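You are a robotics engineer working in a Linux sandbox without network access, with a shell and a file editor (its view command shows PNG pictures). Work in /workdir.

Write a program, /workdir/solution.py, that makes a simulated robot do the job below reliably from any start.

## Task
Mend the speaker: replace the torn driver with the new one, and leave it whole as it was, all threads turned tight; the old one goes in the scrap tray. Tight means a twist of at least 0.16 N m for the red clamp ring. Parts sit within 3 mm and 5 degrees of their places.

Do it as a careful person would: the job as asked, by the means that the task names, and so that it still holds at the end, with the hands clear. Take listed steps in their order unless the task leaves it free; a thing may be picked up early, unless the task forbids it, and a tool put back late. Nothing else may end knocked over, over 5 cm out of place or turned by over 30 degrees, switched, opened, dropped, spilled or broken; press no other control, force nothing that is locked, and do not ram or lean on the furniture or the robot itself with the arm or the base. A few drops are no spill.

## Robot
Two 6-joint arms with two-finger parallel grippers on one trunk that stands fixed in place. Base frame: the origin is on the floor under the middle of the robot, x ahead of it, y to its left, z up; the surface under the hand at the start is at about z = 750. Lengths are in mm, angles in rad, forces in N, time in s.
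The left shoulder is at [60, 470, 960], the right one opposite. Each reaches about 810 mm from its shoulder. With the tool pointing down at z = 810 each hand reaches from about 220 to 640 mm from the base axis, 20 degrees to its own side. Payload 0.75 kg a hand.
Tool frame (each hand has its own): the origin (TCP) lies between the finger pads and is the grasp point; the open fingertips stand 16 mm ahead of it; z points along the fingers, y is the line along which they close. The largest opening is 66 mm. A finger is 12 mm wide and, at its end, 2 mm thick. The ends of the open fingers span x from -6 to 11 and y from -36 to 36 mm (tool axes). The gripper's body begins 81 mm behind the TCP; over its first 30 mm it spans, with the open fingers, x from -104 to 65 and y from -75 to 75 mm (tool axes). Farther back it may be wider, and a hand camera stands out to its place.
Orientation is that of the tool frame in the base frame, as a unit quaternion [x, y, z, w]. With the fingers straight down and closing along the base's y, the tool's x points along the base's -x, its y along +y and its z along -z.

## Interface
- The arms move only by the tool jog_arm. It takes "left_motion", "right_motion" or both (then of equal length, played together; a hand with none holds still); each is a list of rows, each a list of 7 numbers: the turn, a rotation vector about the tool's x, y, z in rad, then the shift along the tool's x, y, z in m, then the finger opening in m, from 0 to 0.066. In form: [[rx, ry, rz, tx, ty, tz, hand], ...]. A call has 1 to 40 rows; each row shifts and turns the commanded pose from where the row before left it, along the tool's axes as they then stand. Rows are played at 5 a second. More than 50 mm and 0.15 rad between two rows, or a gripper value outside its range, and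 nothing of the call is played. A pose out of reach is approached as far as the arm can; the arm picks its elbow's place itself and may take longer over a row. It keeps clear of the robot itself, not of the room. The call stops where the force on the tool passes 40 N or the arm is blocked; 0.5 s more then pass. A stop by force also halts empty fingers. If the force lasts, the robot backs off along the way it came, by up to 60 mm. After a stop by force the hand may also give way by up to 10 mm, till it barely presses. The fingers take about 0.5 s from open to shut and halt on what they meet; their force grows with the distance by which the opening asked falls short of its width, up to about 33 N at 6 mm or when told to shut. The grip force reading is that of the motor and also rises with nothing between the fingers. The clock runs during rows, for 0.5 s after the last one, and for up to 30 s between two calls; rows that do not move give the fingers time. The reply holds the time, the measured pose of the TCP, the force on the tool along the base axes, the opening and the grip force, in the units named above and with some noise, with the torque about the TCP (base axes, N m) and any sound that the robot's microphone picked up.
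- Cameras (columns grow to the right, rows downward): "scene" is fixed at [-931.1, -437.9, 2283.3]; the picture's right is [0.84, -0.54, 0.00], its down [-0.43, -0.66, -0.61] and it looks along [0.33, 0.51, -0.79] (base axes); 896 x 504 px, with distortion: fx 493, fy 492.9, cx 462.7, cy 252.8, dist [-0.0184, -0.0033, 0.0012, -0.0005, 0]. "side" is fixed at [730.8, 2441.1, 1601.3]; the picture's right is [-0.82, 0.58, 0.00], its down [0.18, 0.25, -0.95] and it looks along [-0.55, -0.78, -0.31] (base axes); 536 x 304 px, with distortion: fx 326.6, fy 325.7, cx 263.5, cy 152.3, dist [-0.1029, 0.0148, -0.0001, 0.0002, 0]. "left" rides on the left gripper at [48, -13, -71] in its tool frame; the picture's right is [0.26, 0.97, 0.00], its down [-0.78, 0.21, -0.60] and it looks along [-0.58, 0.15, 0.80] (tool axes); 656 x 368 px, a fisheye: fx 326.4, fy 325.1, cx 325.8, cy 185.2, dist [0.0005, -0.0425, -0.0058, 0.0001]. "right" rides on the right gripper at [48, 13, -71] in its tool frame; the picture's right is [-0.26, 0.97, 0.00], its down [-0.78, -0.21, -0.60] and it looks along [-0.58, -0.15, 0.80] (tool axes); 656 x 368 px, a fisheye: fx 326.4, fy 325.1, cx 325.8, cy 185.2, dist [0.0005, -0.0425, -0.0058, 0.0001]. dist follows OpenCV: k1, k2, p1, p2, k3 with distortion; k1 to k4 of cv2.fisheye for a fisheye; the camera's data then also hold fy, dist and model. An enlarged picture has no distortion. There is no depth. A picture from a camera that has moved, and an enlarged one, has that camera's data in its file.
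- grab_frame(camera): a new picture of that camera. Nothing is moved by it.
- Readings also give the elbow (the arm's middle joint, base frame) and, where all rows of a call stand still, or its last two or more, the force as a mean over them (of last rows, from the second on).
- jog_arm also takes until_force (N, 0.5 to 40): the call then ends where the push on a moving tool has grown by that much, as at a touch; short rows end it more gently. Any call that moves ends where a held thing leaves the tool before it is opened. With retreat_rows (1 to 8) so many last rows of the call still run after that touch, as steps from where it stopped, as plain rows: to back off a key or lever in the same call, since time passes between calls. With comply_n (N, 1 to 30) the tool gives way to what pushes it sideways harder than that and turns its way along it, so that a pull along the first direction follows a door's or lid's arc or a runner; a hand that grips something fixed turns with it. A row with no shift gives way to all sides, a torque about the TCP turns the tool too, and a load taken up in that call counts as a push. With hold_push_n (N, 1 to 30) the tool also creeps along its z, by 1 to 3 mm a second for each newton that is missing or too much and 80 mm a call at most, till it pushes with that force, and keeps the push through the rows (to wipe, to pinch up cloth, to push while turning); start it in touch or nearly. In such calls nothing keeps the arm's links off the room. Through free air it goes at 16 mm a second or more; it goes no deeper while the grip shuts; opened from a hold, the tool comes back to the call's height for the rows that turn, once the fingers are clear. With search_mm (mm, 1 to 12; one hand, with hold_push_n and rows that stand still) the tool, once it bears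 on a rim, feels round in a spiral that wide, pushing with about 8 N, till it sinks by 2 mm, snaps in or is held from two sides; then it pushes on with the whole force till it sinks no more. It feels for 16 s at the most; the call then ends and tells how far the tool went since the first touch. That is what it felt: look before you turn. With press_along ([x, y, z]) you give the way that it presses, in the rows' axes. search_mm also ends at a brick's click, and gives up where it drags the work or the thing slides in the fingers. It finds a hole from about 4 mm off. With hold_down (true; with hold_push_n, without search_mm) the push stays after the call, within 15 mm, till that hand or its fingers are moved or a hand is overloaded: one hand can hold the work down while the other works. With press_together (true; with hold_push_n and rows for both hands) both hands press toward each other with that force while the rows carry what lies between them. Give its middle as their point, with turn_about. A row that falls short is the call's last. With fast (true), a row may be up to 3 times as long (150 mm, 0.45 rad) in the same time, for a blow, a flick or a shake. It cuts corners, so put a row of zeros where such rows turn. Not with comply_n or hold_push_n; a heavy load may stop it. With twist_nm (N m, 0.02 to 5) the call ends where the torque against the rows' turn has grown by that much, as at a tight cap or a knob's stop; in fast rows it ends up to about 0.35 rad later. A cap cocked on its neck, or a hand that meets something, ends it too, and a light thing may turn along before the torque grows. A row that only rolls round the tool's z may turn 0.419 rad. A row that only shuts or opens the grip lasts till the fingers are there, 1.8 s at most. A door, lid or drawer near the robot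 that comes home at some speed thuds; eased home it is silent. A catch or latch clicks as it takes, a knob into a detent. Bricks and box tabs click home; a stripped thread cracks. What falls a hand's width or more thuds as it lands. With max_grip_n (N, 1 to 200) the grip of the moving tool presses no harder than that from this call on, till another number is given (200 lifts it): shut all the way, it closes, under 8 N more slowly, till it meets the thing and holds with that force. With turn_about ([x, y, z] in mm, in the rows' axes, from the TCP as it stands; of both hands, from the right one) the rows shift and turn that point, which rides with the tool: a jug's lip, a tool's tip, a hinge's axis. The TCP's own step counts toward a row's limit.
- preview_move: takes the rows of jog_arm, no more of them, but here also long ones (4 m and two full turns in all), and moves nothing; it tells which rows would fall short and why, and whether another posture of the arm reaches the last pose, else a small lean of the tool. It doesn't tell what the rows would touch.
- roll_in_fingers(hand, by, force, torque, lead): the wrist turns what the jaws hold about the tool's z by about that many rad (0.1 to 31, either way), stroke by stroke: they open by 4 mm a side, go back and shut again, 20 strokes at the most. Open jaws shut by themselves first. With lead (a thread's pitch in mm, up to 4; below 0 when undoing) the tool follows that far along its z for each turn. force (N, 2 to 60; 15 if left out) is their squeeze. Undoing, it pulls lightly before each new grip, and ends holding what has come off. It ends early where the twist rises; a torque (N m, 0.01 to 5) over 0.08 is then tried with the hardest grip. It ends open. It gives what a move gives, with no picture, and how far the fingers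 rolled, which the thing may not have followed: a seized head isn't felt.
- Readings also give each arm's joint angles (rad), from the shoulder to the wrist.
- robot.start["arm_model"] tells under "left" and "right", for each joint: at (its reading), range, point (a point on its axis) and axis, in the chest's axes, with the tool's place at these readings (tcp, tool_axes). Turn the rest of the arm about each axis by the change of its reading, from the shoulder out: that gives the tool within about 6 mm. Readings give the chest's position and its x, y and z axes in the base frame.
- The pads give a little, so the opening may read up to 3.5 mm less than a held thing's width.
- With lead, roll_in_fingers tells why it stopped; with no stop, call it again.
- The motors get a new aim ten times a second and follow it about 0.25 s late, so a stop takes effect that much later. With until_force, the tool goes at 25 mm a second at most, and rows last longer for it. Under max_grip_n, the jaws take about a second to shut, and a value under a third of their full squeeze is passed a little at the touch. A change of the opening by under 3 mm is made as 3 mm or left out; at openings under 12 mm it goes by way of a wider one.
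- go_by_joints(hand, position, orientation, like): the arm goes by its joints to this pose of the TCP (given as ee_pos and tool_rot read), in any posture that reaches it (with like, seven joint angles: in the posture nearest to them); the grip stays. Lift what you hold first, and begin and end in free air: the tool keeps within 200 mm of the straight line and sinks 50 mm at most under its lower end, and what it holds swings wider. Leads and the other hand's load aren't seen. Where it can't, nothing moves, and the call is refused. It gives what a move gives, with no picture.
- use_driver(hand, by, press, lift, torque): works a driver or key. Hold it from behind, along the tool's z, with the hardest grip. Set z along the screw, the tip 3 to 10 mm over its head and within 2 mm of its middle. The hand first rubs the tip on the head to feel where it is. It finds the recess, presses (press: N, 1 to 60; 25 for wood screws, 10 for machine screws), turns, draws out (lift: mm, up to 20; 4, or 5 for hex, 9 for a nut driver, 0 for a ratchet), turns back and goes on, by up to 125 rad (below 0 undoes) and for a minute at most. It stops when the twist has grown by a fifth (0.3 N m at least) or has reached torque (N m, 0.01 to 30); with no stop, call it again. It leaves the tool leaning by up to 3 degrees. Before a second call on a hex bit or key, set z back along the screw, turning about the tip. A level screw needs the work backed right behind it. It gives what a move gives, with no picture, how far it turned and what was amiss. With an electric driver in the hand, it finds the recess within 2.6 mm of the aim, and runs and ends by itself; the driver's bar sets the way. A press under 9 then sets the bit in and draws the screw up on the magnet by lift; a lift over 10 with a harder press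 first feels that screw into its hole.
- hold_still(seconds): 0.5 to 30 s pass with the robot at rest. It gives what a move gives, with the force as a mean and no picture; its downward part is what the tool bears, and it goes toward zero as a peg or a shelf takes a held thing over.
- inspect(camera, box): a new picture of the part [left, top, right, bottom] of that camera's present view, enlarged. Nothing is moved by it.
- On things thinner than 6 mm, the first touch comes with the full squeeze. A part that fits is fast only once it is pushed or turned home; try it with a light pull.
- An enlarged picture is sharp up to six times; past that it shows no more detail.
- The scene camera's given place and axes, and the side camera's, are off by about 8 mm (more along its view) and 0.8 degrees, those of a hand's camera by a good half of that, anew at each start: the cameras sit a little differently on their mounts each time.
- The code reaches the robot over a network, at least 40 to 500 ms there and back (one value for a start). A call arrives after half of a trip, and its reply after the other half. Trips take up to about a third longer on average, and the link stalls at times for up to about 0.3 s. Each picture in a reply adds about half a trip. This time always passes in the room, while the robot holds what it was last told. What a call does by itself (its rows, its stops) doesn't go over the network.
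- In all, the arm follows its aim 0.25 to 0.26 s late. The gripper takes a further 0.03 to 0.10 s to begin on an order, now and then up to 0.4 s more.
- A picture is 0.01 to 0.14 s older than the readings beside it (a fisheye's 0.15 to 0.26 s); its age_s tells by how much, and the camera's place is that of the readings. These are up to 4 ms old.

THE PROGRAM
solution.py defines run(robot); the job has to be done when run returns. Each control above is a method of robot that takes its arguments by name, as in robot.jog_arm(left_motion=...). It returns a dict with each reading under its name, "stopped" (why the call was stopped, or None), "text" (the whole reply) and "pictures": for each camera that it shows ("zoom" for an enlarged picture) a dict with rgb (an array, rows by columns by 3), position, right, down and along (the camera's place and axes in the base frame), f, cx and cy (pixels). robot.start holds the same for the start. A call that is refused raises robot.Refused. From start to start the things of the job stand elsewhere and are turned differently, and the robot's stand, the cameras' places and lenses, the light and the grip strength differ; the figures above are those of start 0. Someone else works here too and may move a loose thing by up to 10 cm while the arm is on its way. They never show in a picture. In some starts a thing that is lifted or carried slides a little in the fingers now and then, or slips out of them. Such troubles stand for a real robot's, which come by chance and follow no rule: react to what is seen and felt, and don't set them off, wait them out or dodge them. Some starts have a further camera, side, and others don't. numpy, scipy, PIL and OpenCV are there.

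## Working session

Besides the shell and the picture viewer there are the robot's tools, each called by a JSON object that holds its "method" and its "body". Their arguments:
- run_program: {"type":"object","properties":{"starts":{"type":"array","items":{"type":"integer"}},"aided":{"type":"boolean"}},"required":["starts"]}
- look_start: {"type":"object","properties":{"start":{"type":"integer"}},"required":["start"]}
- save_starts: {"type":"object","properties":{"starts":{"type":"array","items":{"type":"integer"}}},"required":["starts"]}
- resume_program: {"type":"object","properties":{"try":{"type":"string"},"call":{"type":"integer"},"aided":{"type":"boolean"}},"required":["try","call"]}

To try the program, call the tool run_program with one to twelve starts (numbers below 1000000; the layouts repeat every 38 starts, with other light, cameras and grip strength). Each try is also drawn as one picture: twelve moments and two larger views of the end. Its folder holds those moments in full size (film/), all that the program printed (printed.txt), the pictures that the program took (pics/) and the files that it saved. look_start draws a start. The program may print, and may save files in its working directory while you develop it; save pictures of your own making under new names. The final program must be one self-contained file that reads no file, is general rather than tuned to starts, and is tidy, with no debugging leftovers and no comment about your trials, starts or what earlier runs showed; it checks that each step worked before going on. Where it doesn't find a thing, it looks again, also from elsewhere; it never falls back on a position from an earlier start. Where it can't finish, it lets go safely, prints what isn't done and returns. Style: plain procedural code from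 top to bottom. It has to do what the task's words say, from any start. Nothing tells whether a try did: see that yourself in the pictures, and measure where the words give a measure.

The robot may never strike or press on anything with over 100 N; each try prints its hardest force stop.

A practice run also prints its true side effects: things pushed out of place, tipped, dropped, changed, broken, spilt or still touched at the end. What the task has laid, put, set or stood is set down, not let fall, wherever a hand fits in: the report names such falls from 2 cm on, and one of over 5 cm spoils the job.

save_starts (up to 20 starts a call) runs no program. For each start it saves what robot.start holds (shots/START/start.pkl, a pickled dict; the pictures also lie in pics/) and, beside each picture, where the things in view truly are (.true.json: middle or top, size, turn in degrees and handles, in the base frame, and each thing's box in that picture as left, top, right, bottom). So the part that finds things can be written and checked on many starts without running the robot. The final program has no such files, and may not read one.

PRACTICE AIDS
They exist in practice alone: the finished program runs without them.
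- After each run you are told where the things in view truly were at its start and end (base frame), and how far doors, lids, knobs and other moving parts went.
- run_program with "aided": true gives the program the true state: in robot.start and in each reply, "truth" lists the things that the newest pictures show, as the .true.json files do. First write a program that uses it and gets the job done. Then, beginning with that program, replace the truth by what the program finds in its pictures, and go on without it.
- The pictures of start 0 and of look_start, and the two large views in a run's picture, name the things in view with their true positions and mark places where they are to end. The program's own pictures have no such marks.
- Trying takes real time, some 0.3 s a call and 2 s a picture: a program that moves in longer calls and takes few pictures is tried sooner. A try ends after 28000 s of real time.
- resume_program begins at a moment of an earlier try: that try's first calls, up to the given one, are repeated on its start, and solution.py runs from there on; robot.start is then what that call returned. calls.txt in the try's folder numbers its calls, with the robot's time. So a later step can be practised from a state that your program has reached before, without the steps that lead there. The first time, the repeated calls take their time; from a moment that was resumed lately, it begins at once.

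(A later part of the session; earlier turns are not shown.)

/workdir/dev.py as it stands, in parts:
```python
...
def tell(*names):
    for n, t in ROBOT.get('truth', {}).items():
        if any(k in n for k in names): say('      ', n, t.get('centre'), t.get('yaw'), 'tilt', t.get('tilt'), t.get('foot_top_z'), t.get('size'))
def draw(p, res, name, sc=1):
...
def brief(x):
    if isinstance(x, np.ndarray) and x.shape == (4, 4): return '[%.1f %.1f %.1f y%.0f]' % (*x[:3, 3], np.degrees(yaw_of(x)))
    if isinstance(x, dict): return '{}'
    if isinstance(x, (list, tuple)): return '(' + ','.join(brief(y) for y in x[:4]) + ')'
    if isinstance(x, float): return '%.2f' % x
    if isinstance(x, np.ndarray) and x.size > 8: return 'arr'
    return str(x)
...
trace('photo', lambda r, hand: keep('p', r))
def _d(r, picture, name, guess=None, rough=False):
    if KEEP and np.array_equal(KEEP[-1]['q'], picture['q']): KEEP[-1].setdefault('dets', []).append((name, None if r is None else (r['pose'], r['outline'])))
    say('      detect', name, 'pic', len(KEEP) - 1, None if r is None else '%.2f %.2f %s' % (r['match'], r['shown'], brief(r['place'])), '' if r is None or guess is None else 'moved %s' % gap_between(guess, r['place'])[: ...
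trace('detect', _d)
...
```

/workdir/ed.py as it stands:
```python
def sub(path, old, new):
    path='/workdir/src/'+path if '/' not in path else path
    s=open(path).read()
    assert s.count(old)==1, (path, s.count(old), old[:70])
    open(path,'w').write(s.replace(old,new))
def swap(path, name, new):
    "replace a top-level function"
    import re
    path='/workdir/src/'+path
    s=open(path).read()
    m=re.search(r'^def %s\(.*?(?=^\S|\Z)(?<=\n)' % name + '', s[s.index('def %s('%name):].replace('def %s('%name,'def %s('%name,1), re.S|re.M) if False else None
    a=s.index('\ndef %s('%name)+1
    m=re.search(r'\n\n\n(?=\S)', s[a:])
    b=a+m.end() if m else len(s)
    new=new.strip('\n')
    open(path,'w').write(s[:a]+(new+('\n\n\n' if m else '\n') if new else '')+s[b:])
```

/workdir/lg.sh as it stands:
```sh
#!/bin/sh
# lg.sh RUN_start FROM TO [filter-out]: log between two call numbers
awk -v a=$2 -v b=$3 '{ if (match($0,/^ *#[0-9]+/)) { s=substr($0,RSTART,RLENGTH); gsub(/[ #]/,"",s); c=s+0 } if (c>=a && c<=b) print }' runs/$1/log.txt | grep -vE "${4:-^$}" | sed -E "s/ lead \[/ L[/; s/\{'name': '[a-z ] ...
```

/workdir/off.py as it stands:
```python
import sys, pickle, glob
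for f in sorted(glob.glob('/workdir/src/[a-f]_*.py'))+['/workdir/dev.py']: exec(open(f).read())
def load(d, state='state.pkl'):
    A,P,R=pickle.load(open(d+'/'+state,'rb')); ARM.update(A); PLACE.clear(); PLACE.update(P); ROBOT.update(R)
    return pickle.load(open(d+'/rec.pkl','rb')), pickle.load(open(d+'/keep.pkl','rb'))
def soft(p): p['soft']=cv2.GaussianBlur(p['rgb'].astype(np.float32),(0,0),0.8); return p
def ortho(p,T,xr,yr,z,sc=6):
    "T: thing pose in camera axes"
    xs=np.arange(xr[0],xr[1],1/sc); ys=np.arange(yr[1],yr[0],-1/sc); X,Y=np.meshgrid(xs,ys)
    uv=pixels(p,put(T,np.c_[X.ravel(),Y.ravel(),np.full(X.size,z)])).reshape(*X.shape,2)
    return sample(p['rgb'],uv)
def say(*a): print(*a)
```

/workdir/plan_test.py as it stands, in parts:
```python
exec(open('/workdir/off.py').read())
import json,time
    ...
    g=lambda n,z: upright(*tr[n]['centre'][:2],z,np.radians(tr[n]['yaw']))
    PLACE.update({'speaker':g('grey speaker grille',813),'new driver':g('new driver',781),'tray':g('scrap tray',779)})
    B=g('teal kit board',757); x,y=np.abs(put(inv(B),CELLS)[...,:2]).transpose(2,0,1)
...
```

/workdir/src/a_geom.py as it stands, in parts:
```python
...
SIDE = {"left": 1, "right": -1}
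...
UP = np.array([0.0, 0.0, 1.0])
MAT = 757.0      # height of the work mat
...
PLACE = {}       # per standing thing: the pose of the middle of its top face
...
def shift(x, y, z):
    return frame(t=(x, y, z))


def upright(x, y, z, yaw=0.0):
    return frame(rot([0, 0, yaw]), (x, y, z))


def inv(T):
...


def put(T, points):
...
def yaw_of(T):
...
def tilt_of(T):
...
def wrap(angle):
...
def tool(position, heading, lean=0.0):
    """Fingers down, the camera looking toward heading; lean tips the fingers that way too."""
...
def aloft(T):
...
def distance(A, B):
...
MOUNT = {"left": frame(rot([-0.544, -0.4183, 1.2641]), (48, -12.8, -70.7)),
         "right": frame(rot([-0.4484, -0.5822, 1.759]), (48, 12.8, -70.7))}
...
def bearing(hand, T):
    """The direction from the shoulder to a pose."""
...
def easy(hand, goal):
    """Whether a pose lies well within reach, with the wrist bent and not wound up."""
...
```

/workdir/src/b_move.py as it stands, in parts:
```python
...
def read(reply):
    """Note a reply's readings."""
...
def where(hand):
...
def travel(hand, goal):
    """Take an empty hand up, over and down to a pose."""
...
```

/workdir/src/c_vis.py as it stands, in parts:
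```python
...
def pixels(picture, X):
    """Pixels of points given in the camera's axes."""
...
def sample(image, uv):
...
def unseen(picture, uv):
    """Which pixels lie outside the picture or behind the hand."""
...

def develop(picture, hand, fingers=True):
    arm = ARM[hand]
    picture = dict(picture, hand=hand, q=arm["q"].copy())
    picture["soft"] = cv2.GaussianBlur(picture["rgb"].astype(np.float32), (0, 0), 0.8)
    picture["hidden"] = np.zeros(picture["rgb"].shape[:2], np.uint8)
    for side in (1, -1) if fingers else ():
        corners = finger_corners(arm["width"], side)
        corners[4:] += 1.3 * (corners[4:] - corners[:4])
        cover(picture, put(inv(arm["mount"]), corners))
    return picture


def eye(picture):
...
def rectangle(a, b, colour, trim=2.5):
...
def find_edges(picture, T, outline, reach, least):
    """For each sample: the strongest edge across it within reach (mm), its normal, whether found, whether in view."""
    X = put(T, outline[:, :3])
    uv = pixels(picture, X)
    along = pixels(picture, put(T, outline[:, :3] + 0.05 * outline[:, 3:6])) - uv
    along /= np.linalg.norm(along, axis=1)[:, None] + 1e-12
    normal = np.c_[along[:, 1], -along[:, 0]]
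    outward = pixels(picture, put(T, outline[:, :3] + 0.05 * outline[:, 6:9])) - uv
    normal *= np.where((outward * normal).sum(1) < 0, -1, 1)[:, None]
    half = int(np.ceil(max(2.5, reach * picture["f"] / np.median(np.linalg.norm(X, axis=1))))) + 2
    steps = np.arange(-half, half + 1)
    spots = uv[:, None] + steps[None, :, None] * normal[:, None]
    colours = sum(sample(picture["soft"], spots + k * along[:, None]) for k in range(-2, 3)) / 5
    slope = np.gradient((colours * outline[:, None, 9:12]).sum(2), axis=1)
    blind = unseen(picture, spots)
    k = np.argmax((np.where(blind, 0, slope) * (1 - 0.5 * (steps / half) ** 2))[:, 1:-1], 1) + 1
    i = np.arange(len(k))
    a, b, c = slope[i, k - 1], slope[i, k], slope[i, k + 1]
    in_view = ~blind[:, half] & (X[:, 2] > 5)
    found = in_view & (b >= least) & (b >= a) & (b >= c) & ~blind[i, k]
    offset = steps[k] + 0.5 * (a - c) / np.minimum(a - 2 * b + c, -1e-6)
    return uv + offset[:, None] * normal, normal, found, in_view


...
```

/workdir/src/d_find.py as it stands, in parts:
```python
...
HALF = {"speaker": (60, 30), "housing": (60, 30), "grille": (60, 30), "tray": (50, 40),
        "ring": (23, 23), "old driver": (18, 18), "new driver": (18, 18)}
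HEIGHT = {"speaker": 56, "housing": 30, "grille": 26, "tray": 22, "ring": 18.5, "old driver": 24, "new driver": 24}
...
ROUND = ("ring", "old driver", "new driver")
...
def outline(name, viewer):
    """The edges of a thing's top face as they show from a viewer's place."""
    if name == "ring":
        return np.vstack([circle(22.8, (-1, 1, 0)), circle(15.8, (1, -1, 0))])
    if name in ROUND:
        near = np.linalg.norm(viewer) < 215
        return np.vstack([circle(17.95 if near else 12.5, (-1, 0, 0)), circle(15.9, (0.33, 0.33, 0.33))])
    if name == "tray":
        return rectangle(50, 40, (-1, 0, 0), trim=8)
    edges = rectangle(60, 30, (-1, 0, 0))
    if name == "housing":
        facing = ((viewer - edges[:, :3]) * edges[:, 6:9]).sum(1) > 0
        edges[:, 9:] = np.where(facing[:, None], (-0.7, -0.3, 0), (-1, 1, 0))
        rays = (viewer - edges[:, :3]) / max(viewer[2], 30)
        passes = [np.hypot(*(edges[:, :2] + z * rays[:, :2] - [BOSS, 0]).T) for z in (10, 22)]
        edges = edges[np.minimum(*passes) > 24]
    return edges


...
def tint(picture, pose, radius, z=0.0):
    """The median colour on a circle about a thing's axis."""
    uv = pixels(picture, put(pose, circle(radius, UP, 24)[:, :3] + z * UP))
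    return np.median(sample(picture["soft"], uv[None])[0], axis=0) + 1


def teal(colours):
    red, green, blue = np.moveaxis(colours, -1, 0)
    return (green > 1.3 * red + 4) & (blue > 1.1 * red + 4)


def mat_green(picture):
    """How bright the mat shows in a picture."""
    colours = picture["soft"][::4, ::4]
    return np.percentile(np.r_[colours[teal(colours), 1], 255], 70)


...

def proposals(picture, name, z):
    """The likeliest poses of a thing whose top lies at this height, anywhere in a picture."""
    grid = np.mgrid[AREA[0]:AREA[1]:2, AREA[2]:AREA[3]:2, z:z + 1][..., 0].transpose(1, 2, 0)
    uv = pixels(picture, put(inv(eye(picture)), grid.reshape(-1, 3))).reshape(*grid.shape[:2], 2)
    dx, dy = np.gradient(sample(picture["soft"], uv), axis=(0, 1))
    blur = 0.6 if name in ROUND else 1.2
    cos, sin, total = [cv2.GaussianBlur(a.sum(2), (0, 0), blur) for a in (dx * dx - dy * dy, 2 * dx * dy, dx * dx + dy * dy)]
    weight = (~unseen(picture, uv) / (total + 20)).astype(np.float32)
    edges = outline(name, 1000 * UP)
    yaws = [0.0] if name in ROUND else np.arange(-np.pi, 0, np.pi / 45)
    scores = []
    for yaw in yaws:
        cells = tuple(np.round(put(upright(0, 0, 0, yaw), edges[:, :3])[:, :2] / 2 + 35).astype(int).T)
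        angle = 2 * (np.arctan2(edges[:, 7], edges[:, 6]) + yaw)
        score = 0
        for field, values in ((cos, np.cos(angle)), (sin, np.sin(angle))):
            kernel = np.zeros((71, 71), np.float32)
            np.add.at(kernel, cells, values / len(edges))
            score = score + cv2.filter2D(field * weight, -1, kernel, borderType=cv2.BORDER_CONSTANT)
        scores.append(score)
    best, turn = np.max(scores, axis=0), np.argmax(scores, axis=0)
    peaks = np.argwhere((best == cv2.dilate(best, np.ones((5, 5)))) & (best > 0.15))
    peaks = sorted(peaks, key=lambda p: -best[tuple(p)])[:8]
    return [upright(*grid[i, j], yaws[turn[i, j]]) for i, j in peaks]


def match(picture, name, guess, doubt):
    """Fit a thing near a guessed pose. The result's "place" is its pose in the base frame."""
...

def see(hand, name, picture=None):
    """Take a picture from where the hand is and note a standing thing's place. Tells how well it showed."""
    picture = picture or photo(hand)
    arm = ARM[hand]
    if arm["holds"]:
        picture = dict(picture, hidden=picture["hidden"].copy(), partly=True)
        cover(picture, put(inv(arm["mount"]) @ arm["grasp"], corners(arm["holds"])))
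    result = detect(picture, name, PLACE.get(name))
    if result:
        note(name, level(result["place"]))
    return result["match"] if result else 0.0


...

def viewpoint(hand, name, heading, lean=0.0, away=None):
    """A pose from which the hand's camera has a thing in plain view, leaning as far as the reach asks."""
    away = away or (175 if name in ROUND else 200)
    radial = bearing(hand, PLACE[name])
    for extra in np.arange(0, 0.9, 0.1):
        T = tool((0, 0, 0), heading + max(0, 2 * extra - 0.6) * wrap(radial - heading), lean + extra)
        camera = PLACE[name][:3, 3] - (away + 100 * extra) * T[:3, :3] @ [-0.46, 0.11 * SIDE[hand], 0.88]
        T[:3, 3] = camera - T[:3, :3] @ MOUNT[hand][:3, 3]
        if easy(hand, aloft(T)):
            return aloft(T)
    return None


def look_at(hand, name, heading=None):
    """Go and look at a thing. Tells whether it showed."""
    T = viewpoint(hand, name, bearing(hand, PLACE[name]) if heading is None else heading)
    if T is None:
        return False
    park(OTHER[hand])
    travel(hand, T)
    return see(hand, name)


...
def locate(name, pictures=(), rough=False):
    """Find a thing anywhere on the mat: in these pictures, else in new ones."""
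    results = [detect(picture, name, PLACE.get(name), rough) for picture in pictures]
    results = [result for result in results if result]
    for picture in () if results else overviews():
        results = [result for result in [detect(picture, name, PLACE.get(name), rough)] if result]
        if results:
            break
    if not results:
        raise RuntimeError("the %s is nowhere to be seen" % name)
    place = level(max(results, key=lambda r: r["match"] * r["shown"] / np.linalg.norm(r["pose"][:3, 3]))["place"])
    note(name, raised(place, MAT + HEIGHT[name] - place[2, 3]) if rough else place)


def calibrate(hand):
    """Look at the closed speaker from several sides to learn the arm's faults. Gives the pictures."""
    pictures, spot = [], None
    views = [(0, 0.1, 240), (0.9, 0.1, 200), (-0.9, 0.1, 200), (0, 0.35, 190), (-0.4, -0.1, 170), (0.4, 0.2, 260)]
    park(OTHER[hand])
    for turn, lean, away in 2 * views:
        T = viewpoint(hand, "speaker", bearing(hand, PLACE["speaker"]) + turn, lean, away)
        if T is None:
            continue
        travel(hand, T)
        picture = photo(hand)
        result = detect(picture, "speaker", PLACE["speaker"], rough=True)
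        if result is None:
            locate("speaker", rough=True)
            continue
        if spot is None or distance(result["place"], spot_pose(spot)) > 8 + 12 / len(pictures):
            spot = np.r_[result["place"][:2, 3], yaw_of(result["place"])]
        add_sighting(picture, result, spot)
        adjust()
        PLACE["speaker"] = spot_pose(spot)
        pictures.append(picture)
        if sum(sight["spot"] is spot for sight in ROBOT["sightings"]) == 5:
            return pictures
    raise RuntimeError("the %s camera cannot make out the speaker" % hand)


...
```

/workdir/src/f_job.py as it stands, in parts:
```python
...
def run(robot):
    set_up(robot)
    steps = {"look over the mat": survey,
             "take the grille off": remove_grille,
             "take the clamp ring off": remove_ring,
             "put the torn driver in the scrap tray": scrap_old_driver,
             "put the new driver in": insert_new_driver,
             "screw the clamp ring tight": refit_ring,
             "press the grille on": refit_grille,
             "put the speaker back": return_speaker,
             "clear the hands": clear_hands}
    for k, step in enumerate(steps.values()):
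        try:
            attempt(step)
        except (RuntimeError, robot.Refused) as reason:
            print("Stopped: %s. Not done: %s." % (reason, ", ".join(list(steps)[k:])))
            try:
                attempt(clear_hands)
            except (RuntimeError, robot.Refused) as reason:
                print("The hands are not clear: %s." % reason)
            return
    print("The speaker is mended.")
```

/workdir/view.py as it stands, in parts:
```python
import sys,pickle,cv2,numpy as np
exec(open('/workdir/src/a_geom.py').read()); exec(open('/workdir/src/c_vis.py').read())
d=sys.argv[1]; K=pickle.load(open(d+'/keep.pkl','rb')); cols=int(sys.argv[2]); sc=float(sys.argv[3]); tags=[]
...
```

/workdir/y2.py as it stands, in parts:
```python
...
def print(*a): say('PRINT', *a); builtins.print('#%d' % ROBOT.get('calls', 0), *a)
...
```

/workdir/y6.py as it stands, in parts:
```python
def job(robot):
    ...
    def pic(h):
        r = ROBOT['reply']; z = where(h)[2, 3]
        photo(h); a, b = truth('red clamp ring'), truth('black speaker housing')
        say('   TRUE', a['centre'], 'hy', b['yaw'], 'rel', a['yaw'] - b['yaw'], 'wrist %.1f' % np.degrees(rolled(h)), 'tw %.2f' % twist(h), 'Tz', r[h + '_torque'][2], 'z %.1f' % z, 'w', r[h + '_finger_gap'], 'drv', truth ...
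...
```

View /tmp/m.png

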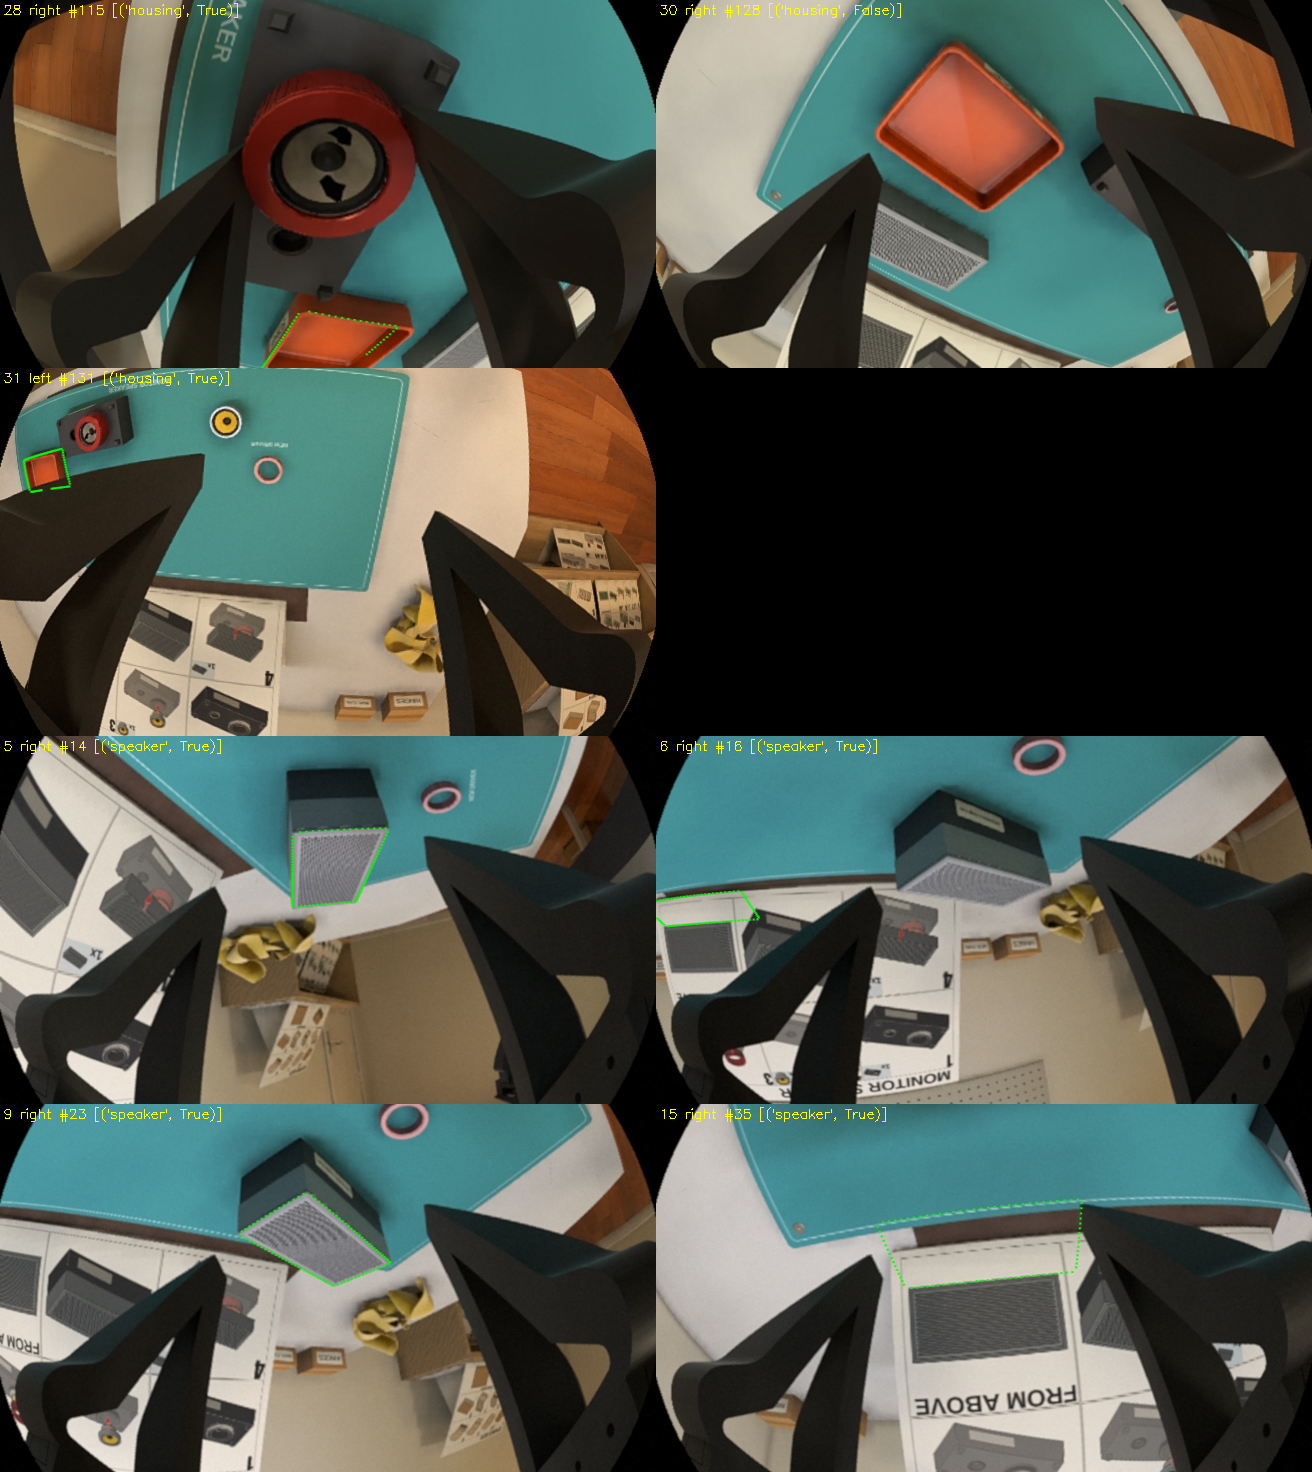

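```bash
cd /workdir && python3 - <<'E'
from ed import *
swap('d_find.py','teal','')
swap('d_find.py','mat_green','')
sub('c_vis.py','''def develop(picture, hand, fingers=True):''','''def teal(colours):
    red, green, blue = np.moveaxis(colours, -1, 0)
    return (green > 1.3 * red + 4) & (blue > 1.1 * red + 4)


def develop(picture, hand, fingers=True):''')
sub('c_vis.py','''    picture["hidden"] = np.zeros(''','''    picture["mat"] = np.percentile(np.r_[picture["soft"][teal(picture["soft"]), 1], 255], 70)  # how bright its green is
    picture["hidden"] = np.zeros(''')
sub('c_vis.py','''    slope = np.gradient((colours * outline[:, None, 9:12]).sum(2), axis=1)
''','''    on_white = (colours[:, -1, :2] > picture["mat"] * np.array([1.3, 1.15])).all(1)
    slope = np.gradient((colours * np.where(on_white[:, None], [0, 1, 0], outline[:, 9:12])[:, None]).sum(2), axis=1)
''')
sub('d_find.py','''    if name == "housing":
        return tint(picture, pose @ shift(25, 0, 0), 20)[1] < 0.85 * mat_green(picture)
    red, green, blue = tint(picture, pose, 22)
    return red > 1.5 * blue if name == "tray" else 0.65 * green < red < 1.8 * blue
''','''    red, green, blue = tint(picture, pose @ shift(25 * (name == "housing"), 0, 0), 22)
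    if name == "tray":
        return red > 1.5 * green
    darkest, brightest = (0.0, 0.85) if name == "housing" else (0.5, 1.45)
    return 0.7 * green < red < 1.5 * green and darkest < green / picture["mat"] < brightest


def amid_mat(picture, name, pose):
    """Whether the mat shows round a thing, as it does not round the leaflet's pictures."""
    a, b = HALF[name]
    uv = pixels(picture, put(pose, rectangle(a + 25, b + 25, UP)[:, :3] - HEIGHT[name] * UP))[None]
    return name in ROUND or teal(sample(picture["soft"], uv))[~unseen(picture, uv)].sum() > 0.2 * uv.shape[1]
''')
sub('d_find.py','''    return np.median(sample(picture["soft"], uv[None])[0], axis=0) + 1
''','''    shows = ~unseen(picture, uv[None])[0]
    return np.median(sample(picture["soft"], uv[None])[0][shows | ~shows.any()], axis=0) + 1
''')
swap('d_find.py','detect','''
def detect(picture, name, guess=None, within=np.inf, rough=False):
    """Find a standing thing in a picture, within some distance of a guess; rough is for an uncalibrated arm."""
    heights = [MAT + HEIGHT[name]]
    if guess is not None and abs(guess[2, 3] - heights[0]) > 10:
        heights.append(guess[2, 3])
    doubt = [20, 20, 20, 0.1, 0.1, 0.1] if rough else [10, 10, 4, 0.008, 0.008, 0.1]
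    if picture.get("partly"):
        doubt[2:5] = 0.1, 0.002, 0.002

    def tried(start):
        result = match(picture, name, start, doubt)
        place = result["place"]
        twins = [other for other, T in PLACE.items() if other != name and HALF[other] == HALF[name]
                 and distance(T, place) < 1.6 * HALF[name][1] and abs(T[2, 3] - place[2, 3]) < 15]
        off = abs(place[2, 3] - start[2, 3]) > (40 if rough else 10) or tilt_of(place) > 0.2
        if guess is not None and distance(guess, place) < 25:
            sure = result["match"] > (0.5 if start is guess else 0.65)
        else:
            sure = result["match"] > 0.8 and result["shown"] > 0.65 and amid_mat(picture, name, result["pose"])
        return [result] if sure and not off and not twins else []

    results = [] if guess is None else tried(guess)
    if not results or results[0]["match"] < 0.85:
        results += [result for z in heights for start in proposals(picture, name, z, guess, within) for result in tried(start)]
    best = max(results, key=lambda r: r["match"] * r["shown"] ** 0.3, default=None)
    if best and guess is not None:
        turn = wrap(yaw_of(guess) - yaw_of(best["place"]))
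        turn = turn if name in ROUND else np.pi * (abs(turn) > np.pi / 2)
        best["pose"], best["place"] = [best[key] @ upright(0, 0, 0, turn) for key in ("pose", "place")]
    return best
''')
sub('d_find.py','''def proposals(picture, name, z):
    """The likeliest poses of a thing whose top lies at this height, anywhere in a picture."""''','''def proposals(picture, name, z, guess, within):
    """The likeliest poses of a thing whose top lies at this height."""''')
sub('d_find.py','''    peaks = np.argwhere((best == cv2.dilate(best, np.ones((5, 5)))) & (best > 0.15))
''','''    near = guess is None or np.linalg.norm(grid[..., :2] - guess[:2, 3], axis=2) < within
    peaks = np.argwhere((best == cv2.dilate(best, np.ones((5, 5)))) & (best > 0.15) & near)
''')
sub('d_find.py','def see(hand, name, picture=None):','def see(hand, name, picture=None, within=20):')
sub('d_find.py','result = detect(picture, name, PLACE.get(name))','result = detect(picture, name, PLACE[name], within)')
sub('d_find.py','''    travel(hand, T)
    return see(hand, name)''','''    travel(hand, T)
    return see(hand, name, None, 130)''')
s=open('src/d_find.py').read()
s=s.replace('PLACE.get(name), rough)','PLACE.get(name), rough=rough)')
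open('src/d_find.py','w').write(s)
swap('d_find.py','viewpoint','''
def viewpoint(hand, name, heading, lean=0.0, away=None):
    """A pose from which the hand's camera has a thing in plain view, leaning as far as the reach asks."""
    away = away or (175 if name in ROUND else 200)
    radial = bearing(hand, PLACE[name])
    for extra in np.arange(0, 0.9, 0.1):
        T = tool((0, 0, 0), heading + np.clip(2 * extra - 0.4, 0, 0.8) * wrap(radial - heading), min(lean + extra, 0.6))
        camera = PLACE[name][:3, 3] - (away + 150 * extra) * T[:3, :3] @ [-0.46, 0.11 * SIDE[hand], 0.88]
        T[:3, 3] = camera - T[:3, :3] @ MOUNT[hand][:3, 3]
        if easy(hand, aloft(T)):
            return aloft(T)
    return None
''')
sub('d_find.py','detect(picture, "speaker", PLACE["speaker"], rough=True)','detect(picture, "speaker", PLACE["speaker"], 130, rough=True)')
sub('y2.py' if False else '/workdir/y2.py','def _d(r, picture, name, guess=None, rough=False):','def _d(r, picture, name, guess=None, within=0, rough=False):')
sub('/workdir/off.py',"(0,0),0.8); return p","(0,0),0.8); p['mat']=np.percentile(np.r_[p['soft'][teal(p['soft']),1],255],70); return p")
E
cat > dtest.py <<'E'
# offline: global detection (no guess) and tracking (guess near truth) against truth
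exec(open('/workdir/off.py').read())
import collections,time
TN={'speaker':'grey speaker grille','grille':'grey speaker grille','housing':'black speaker housing','ring':'red clamp ring','old driver':'torn driver','new driver':'new driver','tray':'scrap tray'}
cnt=collections.Counter(); rng=np.random.default_rng(0)
step=int(sys.argv[1])
for run in sys.argv[2:]:
    rec,K=load('runs/'+run); PLACE.clear()
    for i,p in list(enumerate(K))[::step]:
        soft(p); tr=p['truth']
        if 'grey speaker grille' not in tr or 'black speaker housing' not in tr: continue
        closed=np.hypot(*np.subtract(tr['grey speaker grille']['centre'],tr['black speaker housing']['centre'])[:2])<5
        for n in (('speaker','new driver','tray') if closed else ('housing','grille','ring','new driver','old driver','tray')):
            t=tr.get(TN[n])
            if t is None or t['tilt']>3: continue
            T=upright(*t['centre'][:2],t['foot_top_z'][1]-(10 if n=='housing' else 0),np.radians(t['yaw']))
            pose=inv(eye(p))@T; uv=pixels(p,put(pose,outline(n,inv(pose)[:3,3])[:,:3])); vis=(~unseen(p,uv[None])).mean()
            g=shift(*rng.normal(0,2,2),0)@T if i>15 else None
            far=shift(90,60,0)@T
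            r=detect(p,n,far,rough=i<15)
            if r and distance(r['place'],T)>25: cnt[n,'FALSE']+=1; print(run,i,n,'FALSE',brief(r['place']),'true',brief(T),'%.2f %.2f'%(r['match'],r['shown']))
            elif vis>0.9 and p['width']>53 and np.linalg.norm(pose[:3,3])<330:
                cnt[n,bool(r)]+=1
                if not r: print(run,i,n,'missed d%.0f'%np.linalg.norm(pose[:3,3]), '%.2f'%match(p,n,T,[10,10,4,.008,.008,.1])['match'],end='; ')
print(); print(sorted(cnt.items(),key=str))
E
(timeout 500 python3 dtest.py 2 028_start0 028_start1 028_start2 > /tmp/a.txt 2>&1 &  timeout 500 python3 dtest.py 3 028_start3 028_start4 028_start5 > /tmp/b.txt 2>&1; wait); sed 's/028_start//g' /tmp/a.txt /tmp/b.txt
```

```text
Traceback (most recent call last):
  File "/workdir/dtest.py", line 20, in <module>
    r=detect(p,n,far,rough=i<15)
  File "<string>", line 64, in g
  File "<string>", line 148, in detect
  File "<string>", line 137, in tried
  File "<string>", line 116, in match
  File "<string>", line 142, in fit
  File "<string>", line 124, in find_edges
KeyError: 'mat'
Traceback (most recent call last):
  File "/workdir/dtest.py", line 20, in <module>
    r=detect(p,n,far,rough=i<15)
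  File "<string>", line 64, in g
  File "<string>", line 148, in detect
  File "<string>", line 137, in tried
  File "<string>", line 116, in match
  File "<string>", line 142, in fit
  File "<string>", line 124, in find_edges
KeyError: 'mat'Traceback (most recent call last):
  File "<stdin>", line 98, in <module>
  File "/workdir/ed.py", line 4, in sub
    assert s.count(old)==1, (path, s.count(old), old[:70])
           ^^^^^^^^^^^^^^^
AssertionError: ('/workdir/y2.py', 0, 'def _d(r, picture, name, guess=None, rough=False):')
```

```bash
cd /workdir && W=150 ./lg.sh 028_start3 140 160 "moved (l|r)|grip |bear|roll" ; W=150 ./lg.sh 028_start4 250 254 "grip |bear|roll"; W=150 ./lg.sh 028_start4 316 330 "bear|roll|moved (l|r)"; W=180 ./lg.sh 028_start5 60 80 "detect|see "
```

```text
 detect ring pic 33 0.92 0.99 [356.6 87.5 814.1 y-94] moved [-1.13 -0.8 0.83]
 see ring 0.91 true [353.0, 93.0, 804.0] top [795.0, 813.0] yaw 52.0 tilt 0 | err [ 3.56 -5.52] 34.2
#143 settled l [356.4 87. 818.9] err [-0.12 -0.49 -0.22] [0.19 0.38 0.07] L[ -2 -30 8 2 -13 -5] F [8.2, -11.0, -3.6] T [0.3, 0.16, 0.0] w 54.7 0.1
 #146 jog_arm stopped in row 13 (left hand): the held thing left the tool; the commanded pose is now the measured one ['stopped in row 13 (left hand):
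#146 t327 >>> lifts_off left
 detect housing pic 34 None 
 see housing 0.0 true [398.0, 90.0, 777.0] top [757.0, 797.0] yaw 33.0 tilt 0 | err [-40.61 -25.33] 53.2
#149 <<< lifts_off = False
#149 t333 >>> regrip_ring left -2.70 1
 detect ring pic 35 0.93 0.90 [355.0 26.9 814.0 y-94] moved [60.55 2.5 -0.12]
 see ring 0.92 true [352.0, 32.0, 804.0] top [795.0, 813.0] yaw -153.0 tilt 0 | err [ 3. -5.1] 59.2
PRINT Once more: the ring is not where it was
#154 t340 > clear_hands
#159 t358 > remove_ring
#159 t358 >> next_leg ring [355.0 26.9 814.0 y-94] (0.00,0.30,0.60)
#159 << next_leg = ((left,0.00,0.65,[355.0 26.9 814.0 y-94]),True)
#159 t358 >> find left housing -0.98
 detect housing pic 36 0.84 0.94 [369.8 39.8 788.3 y-137] moved [24.03 14.03 0.3 ]
 see housing 0.83 true [368.0, 45.0, 777.0] top [757.0, 797.0] yaw 44.0 tilt 0 | err [ 1.78 -5.24] -1.0
PRINT Once more: the housing has moved
 see_held True [-1.07 0.22 4.98] tilt 0.5 [527.9 -145.3 776.4 y115] 'centre': [528.0, -144.0, 766.0], 'yaw': -88.0, 'tilt': 0, 'foot_top_z': [757.0, 7
#251 t529 >> fit_in right 15.50 4.80
#251 t529 >>> carry right [347.8 -47.0 810.4 y136]
#252 moved r [ 526.5 -146.7 806.2] err [-0.7 -0.61 -3.84] [-0.22 0.31 -0.01] L[ -2 -44 4 -4 -4 -3] F [2.4, 1.6, -7.2] T [0.23, -0.17, 0.0] w 44.8 33.4
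#253 moved r [347.5 -49.6 839.3] err [ 0.15 -1.6 -1.31] [-0.53 -0.25 -0.21] L[ -2 -38 16 3 -11 -8] F [9.8, 14.2, -3.4] T [-0.28, 0.11, 0.01] w 44.3 31
 see_held True [-2.02 0.39 4.94] tilt 0.7 [348.3 -47.8 834.4 y136] 'centre': [348.0, -47.0, 824.0], 'yaw': -70.0, 'tilt': 1, 'foot_top_z': [814.0, 834
 detect housing pic 58 None 
 see housing 0.0 true [347.0, -68.0, 777.0] top [757.0, 797.0] yaw -91.0 tilt 0 | err [ 0.28 -1. ] -0.3
PRINT Once more: the housing is not where it was
#254 t537 > clear_hands
#254 t537 >> spot_aside right
#254 << spot_aside = [322.0 -172.0 775.5 y136]
#254 t537 >> set_down right [322.0 -172.0 775.5 y136]
#254 t537 >>> carry right [322.0 -172.0 775.5 y136]
 detect ring pic 74 0.93 1.00 [320.4 -172.6 777.8 y150] moved [-0.03 -0.25 0.02]
 see ring 0.93 true [320.0, -172.0, 766.0] top [757.0, 776.0] yaw -55.0 tilt 0 | err [ 0.44 -0.58] 24.9
#319 settled r [ 320.1 -172.5 802.2] err [-0.37 0.07 -0.64] [-0.05 0.07 0.16] L[ -5 5 12 -2 -7 -10] F [0.1, 0.8, 4.1] T [-0.2, 0.17, -0.04] w 60.2 0.0
#320 settled r [ 320.4 -172.2 783.3] err [-0.01 0.39 0.45] [-0.18 0.18 -0.13] L[ -7 4 17 1 -15 -9] F [1.3, 0.5, 5.4] T [-0.21, 0.17, 0.04] w 60.2 0.0
#321 grip 0 r [ 321. -172.1 782.8] L[-6 4 15 1 -8 -7] F [3.8, 4.2, 11.6] T [-0.55, 0.08, 0.02] w 43.7 32.8
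 see_held True [0.41 0.31 5.82] tilt 0.4 [320.5 -172.2 777.0 y150] 'centre': [320.0, -172.0, 766.0], 'yaw': -55.0, 'tilt': 0, 'foot_top_z': [757.0, 77
#322 t680 >> fit_in right 15.50 4.80
#322 t680 >>> carry right [347.6 -47.0 810.4 y157]
 #323 jog_arm stopped in row 13 (right hand): the held thing left the tool; the commanded pose is now the measured one ['stopped in row 13 (right hand
PRINT Once more: the ring slipped out of the fingers
#323 t685 > clear_hands
#325 grip 66 r [ 320.9 -173.9 831.7] L[ -1 -12 2 1 -2 -2] F [7.2, 7.0, -2.7] T [-0.16, 0.23, -0.03] w 65.9 0.0
#327 t693 >> locate ring
 detect ring pic 76 0.65 1.00 [317.1 -172.2 774.3 y150] moved [ 2.53 1.52 -1.17]
#329 t697 > refit_ring
#329 t697 >> next_leg ring [347.6 -47.0 810.4 y-91] (0.00)
#329 << next_leg = ((right,0.00,-1.76,[347.6 -47.0 810.4 y157]),True)
#329 t697 >> find right housing 0.97
 detect housing pic 77 0.97 1.00 [347.4 -68.7 789.0 y-91] moved [-0.25 0.28 0.08]
 see housing 0.97 true [347.0, -68.0, 777.0] top [757.0, 797.0] yaw -91.0 tilt 0 | err [ 0.44 -0.71] -0.3
#60 moved r [ 423.8 -134.9 832.2] err [ 0.58 0.62 -0.42] [ 0.08 0.39 -0.15] L[ 3 5 -2 -3 -11 2] F [-9.1, -5.1, 3.5] T [0.08, 0.2, 0.26] w 66.0 0.0
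#60 settled r [ 423.8 -134.9 832.2] err [ 0.58 0.62 -0.42] [ 0.08 0.39 -0.15] L[ 3 5 -2 -3 -11 2] F [-9.1, -5.1, 3.5] T [0.08, 0.2, 0.26] w 66.0 0.0
#61 moved r [ 422.8 -136.2 784.2] err [-0.4 -0.71 -0.47] [-0.07 -0.14 0.1 ] L[ 1 8 -7 -2 -8 1] F [-8.6, -5.1, 3.9] T [0.04, 0.21, 0.22] w 66.0 0.0
#61 settled r [ 422.8 -136.2 784.2] err [-0.4 -0.71 -0.47] [-0.07 -0.14 0.1 ] L[ 1 8 -7 -2 -8 1] F [-8.6, -5.1, 3.9] T [0.04, 0.21, 0.22] w 66.0 0.0
#62 grip 0 r [ 423.1 -136. 784.1] L[ 1 7 -7 -4 -7 3] F [-5.9, -3.8, 4.6] T [-0.04, 0.22, 0.26] w 59.5 33.8
#65 moved l [ 412.2 -102.8 833.2] err [-0.96 0.86 0.06] [ 0.31 -0.09 -0.07] L[ 3 9 -7 4 -1 0] F [-11.3, 14.5, 3.1] T [-0.16, -0.1, 0.14] w 66.0 0.1
#66 settled l [ 413.1 -103.6 832.7] err [-0.04 0.1 -0.45] [ 0.01 -0.11 0.39] L[ 4 6 3 1 -12 3] F [-4.6, 6.7, 3.8] T [0.13, 0.14, -0.14] w 66.0 0.0
#67 moved l [ 413.6 -104.3 815.8] err [ 0.44 -0.69 2.69] [ 0.04 -0.05 0.21] L[ -2 9 0 27 -14 -30] F [-7.5, 8.4, 4.5] T [0.19, 0.13, -0.18] w 66.0 0.1
#68 settled l [ 413.6 -103.4 814.3] err [0.51 0.27 1.11] [ 0.54 -0.16 0.01] L[ 2 8 4 19 -3 -19] F [-5.2, 6.4, 2.0] T [-0.14, -0.13, 0.18] w 66.0 0.1
#69 grip 0 l [ 415.3 -102.5 814.1] L[ 6 8 4 3 -3 2] F [-2.3, 3.3, 5.2] T [0.3, 0.06, -0.12] w 59.2 33.0
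#70 moved l [ 415. -102.3 814.4] err [-0.31 0.28 -3.77] [0.42 0.12 0.1 ] L[ 0 -29 6 13 -3 -12] F [0.6, -0.9, -5.8] T [-0.4, -0.28, 0.22] w 59.2 33.4
#71 moved l [ 414.4 -101. 814.2] err [-0.94 1.51 -7.89] [0.48 0.28 0.12] L[ -2 -33 5 6 3 -12] F [12.4, -17.5, -7.2] T [0.11, 0.2, -0.13] w 59.2 32.7
#72 moved l [ 414.2 -100.2 815.1] err [ -1.08 2.33 -11.05] [ 1.14 0.48 -0.13] L[ -1 -39 -1 15 -9 -9] F [-2.7, 1.5, -8.4] T [-0.28, -0.23, 0.24] w 59.2 32.8
#73 moved l [413.4 -99.5 814.5] err [ -1.88 3.06 -15.61] [1.06 0.5 0.01] L[ 1 -43 3 5 1 0] F [14.1, -18.0, -10.0] T [0.3, 0.09, -0.13] w 59.2 33.1
#74 moved l [413.8 -98.3 815.8] err [ -1.57 4.27 -18.32] [ 1.72 0.8 -0.2 ] L[ 1 -48 -3 13 -9 -4] F [-0.5, 0.1, -11.9] T [-0.14, -0.35, 0.27] w 59.2 33.1
#75 moved l [412.8 -98.3 815.3] err [ -2.57 4.26 -22.88] [2. 0.75 0.11] L[ 1 -54 7 32 -8 -17] F [14.0, -17.3, -13.9] T [-0.07, -0.09, -0.03] w 59.2 33.0
#76 moved l [413. -96.4 816.2] err [ -2.38 6.12 -25.89] [ 2.24 1.23 -0.41] L[ 3 -58 -5 11 -12 -7] F [2.4, -4.4, -14.0] T [0.19, -0.39, 0.33] w 59.2 33.2
#77 moved l [413.1 -96.7 817.1] err [ -2.27 5.88 -29.02] [ 2.48 1.13 -0.21] L[ 5 -64 -3 14 -15 -3] F [7.7, -8.8, -16.1] T [0.48, -0.09, -0.09] w 59.2 33.0
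#78 moved l [411.7 -95.7 817. ] err [ -3.61 6.82 -33.14] [ 2.85 1.41 -0.04] L[ 3 -68 -8 27 -5 -11] F [3.2, -3.6, -16.9] T [-0.12, -0.31, 0.11] w 59.2 33.3
PRINT Once more: the grille does not come off
#78 t217 > clear_hands
#80 grip 66 l [412.5 -95.1 816.9] L[ 2 -7 3 14 -7 -10] F [0.8, -0.4, -0.2] T [0.01, 0.12, -0.02] w 66.0 0.1
```

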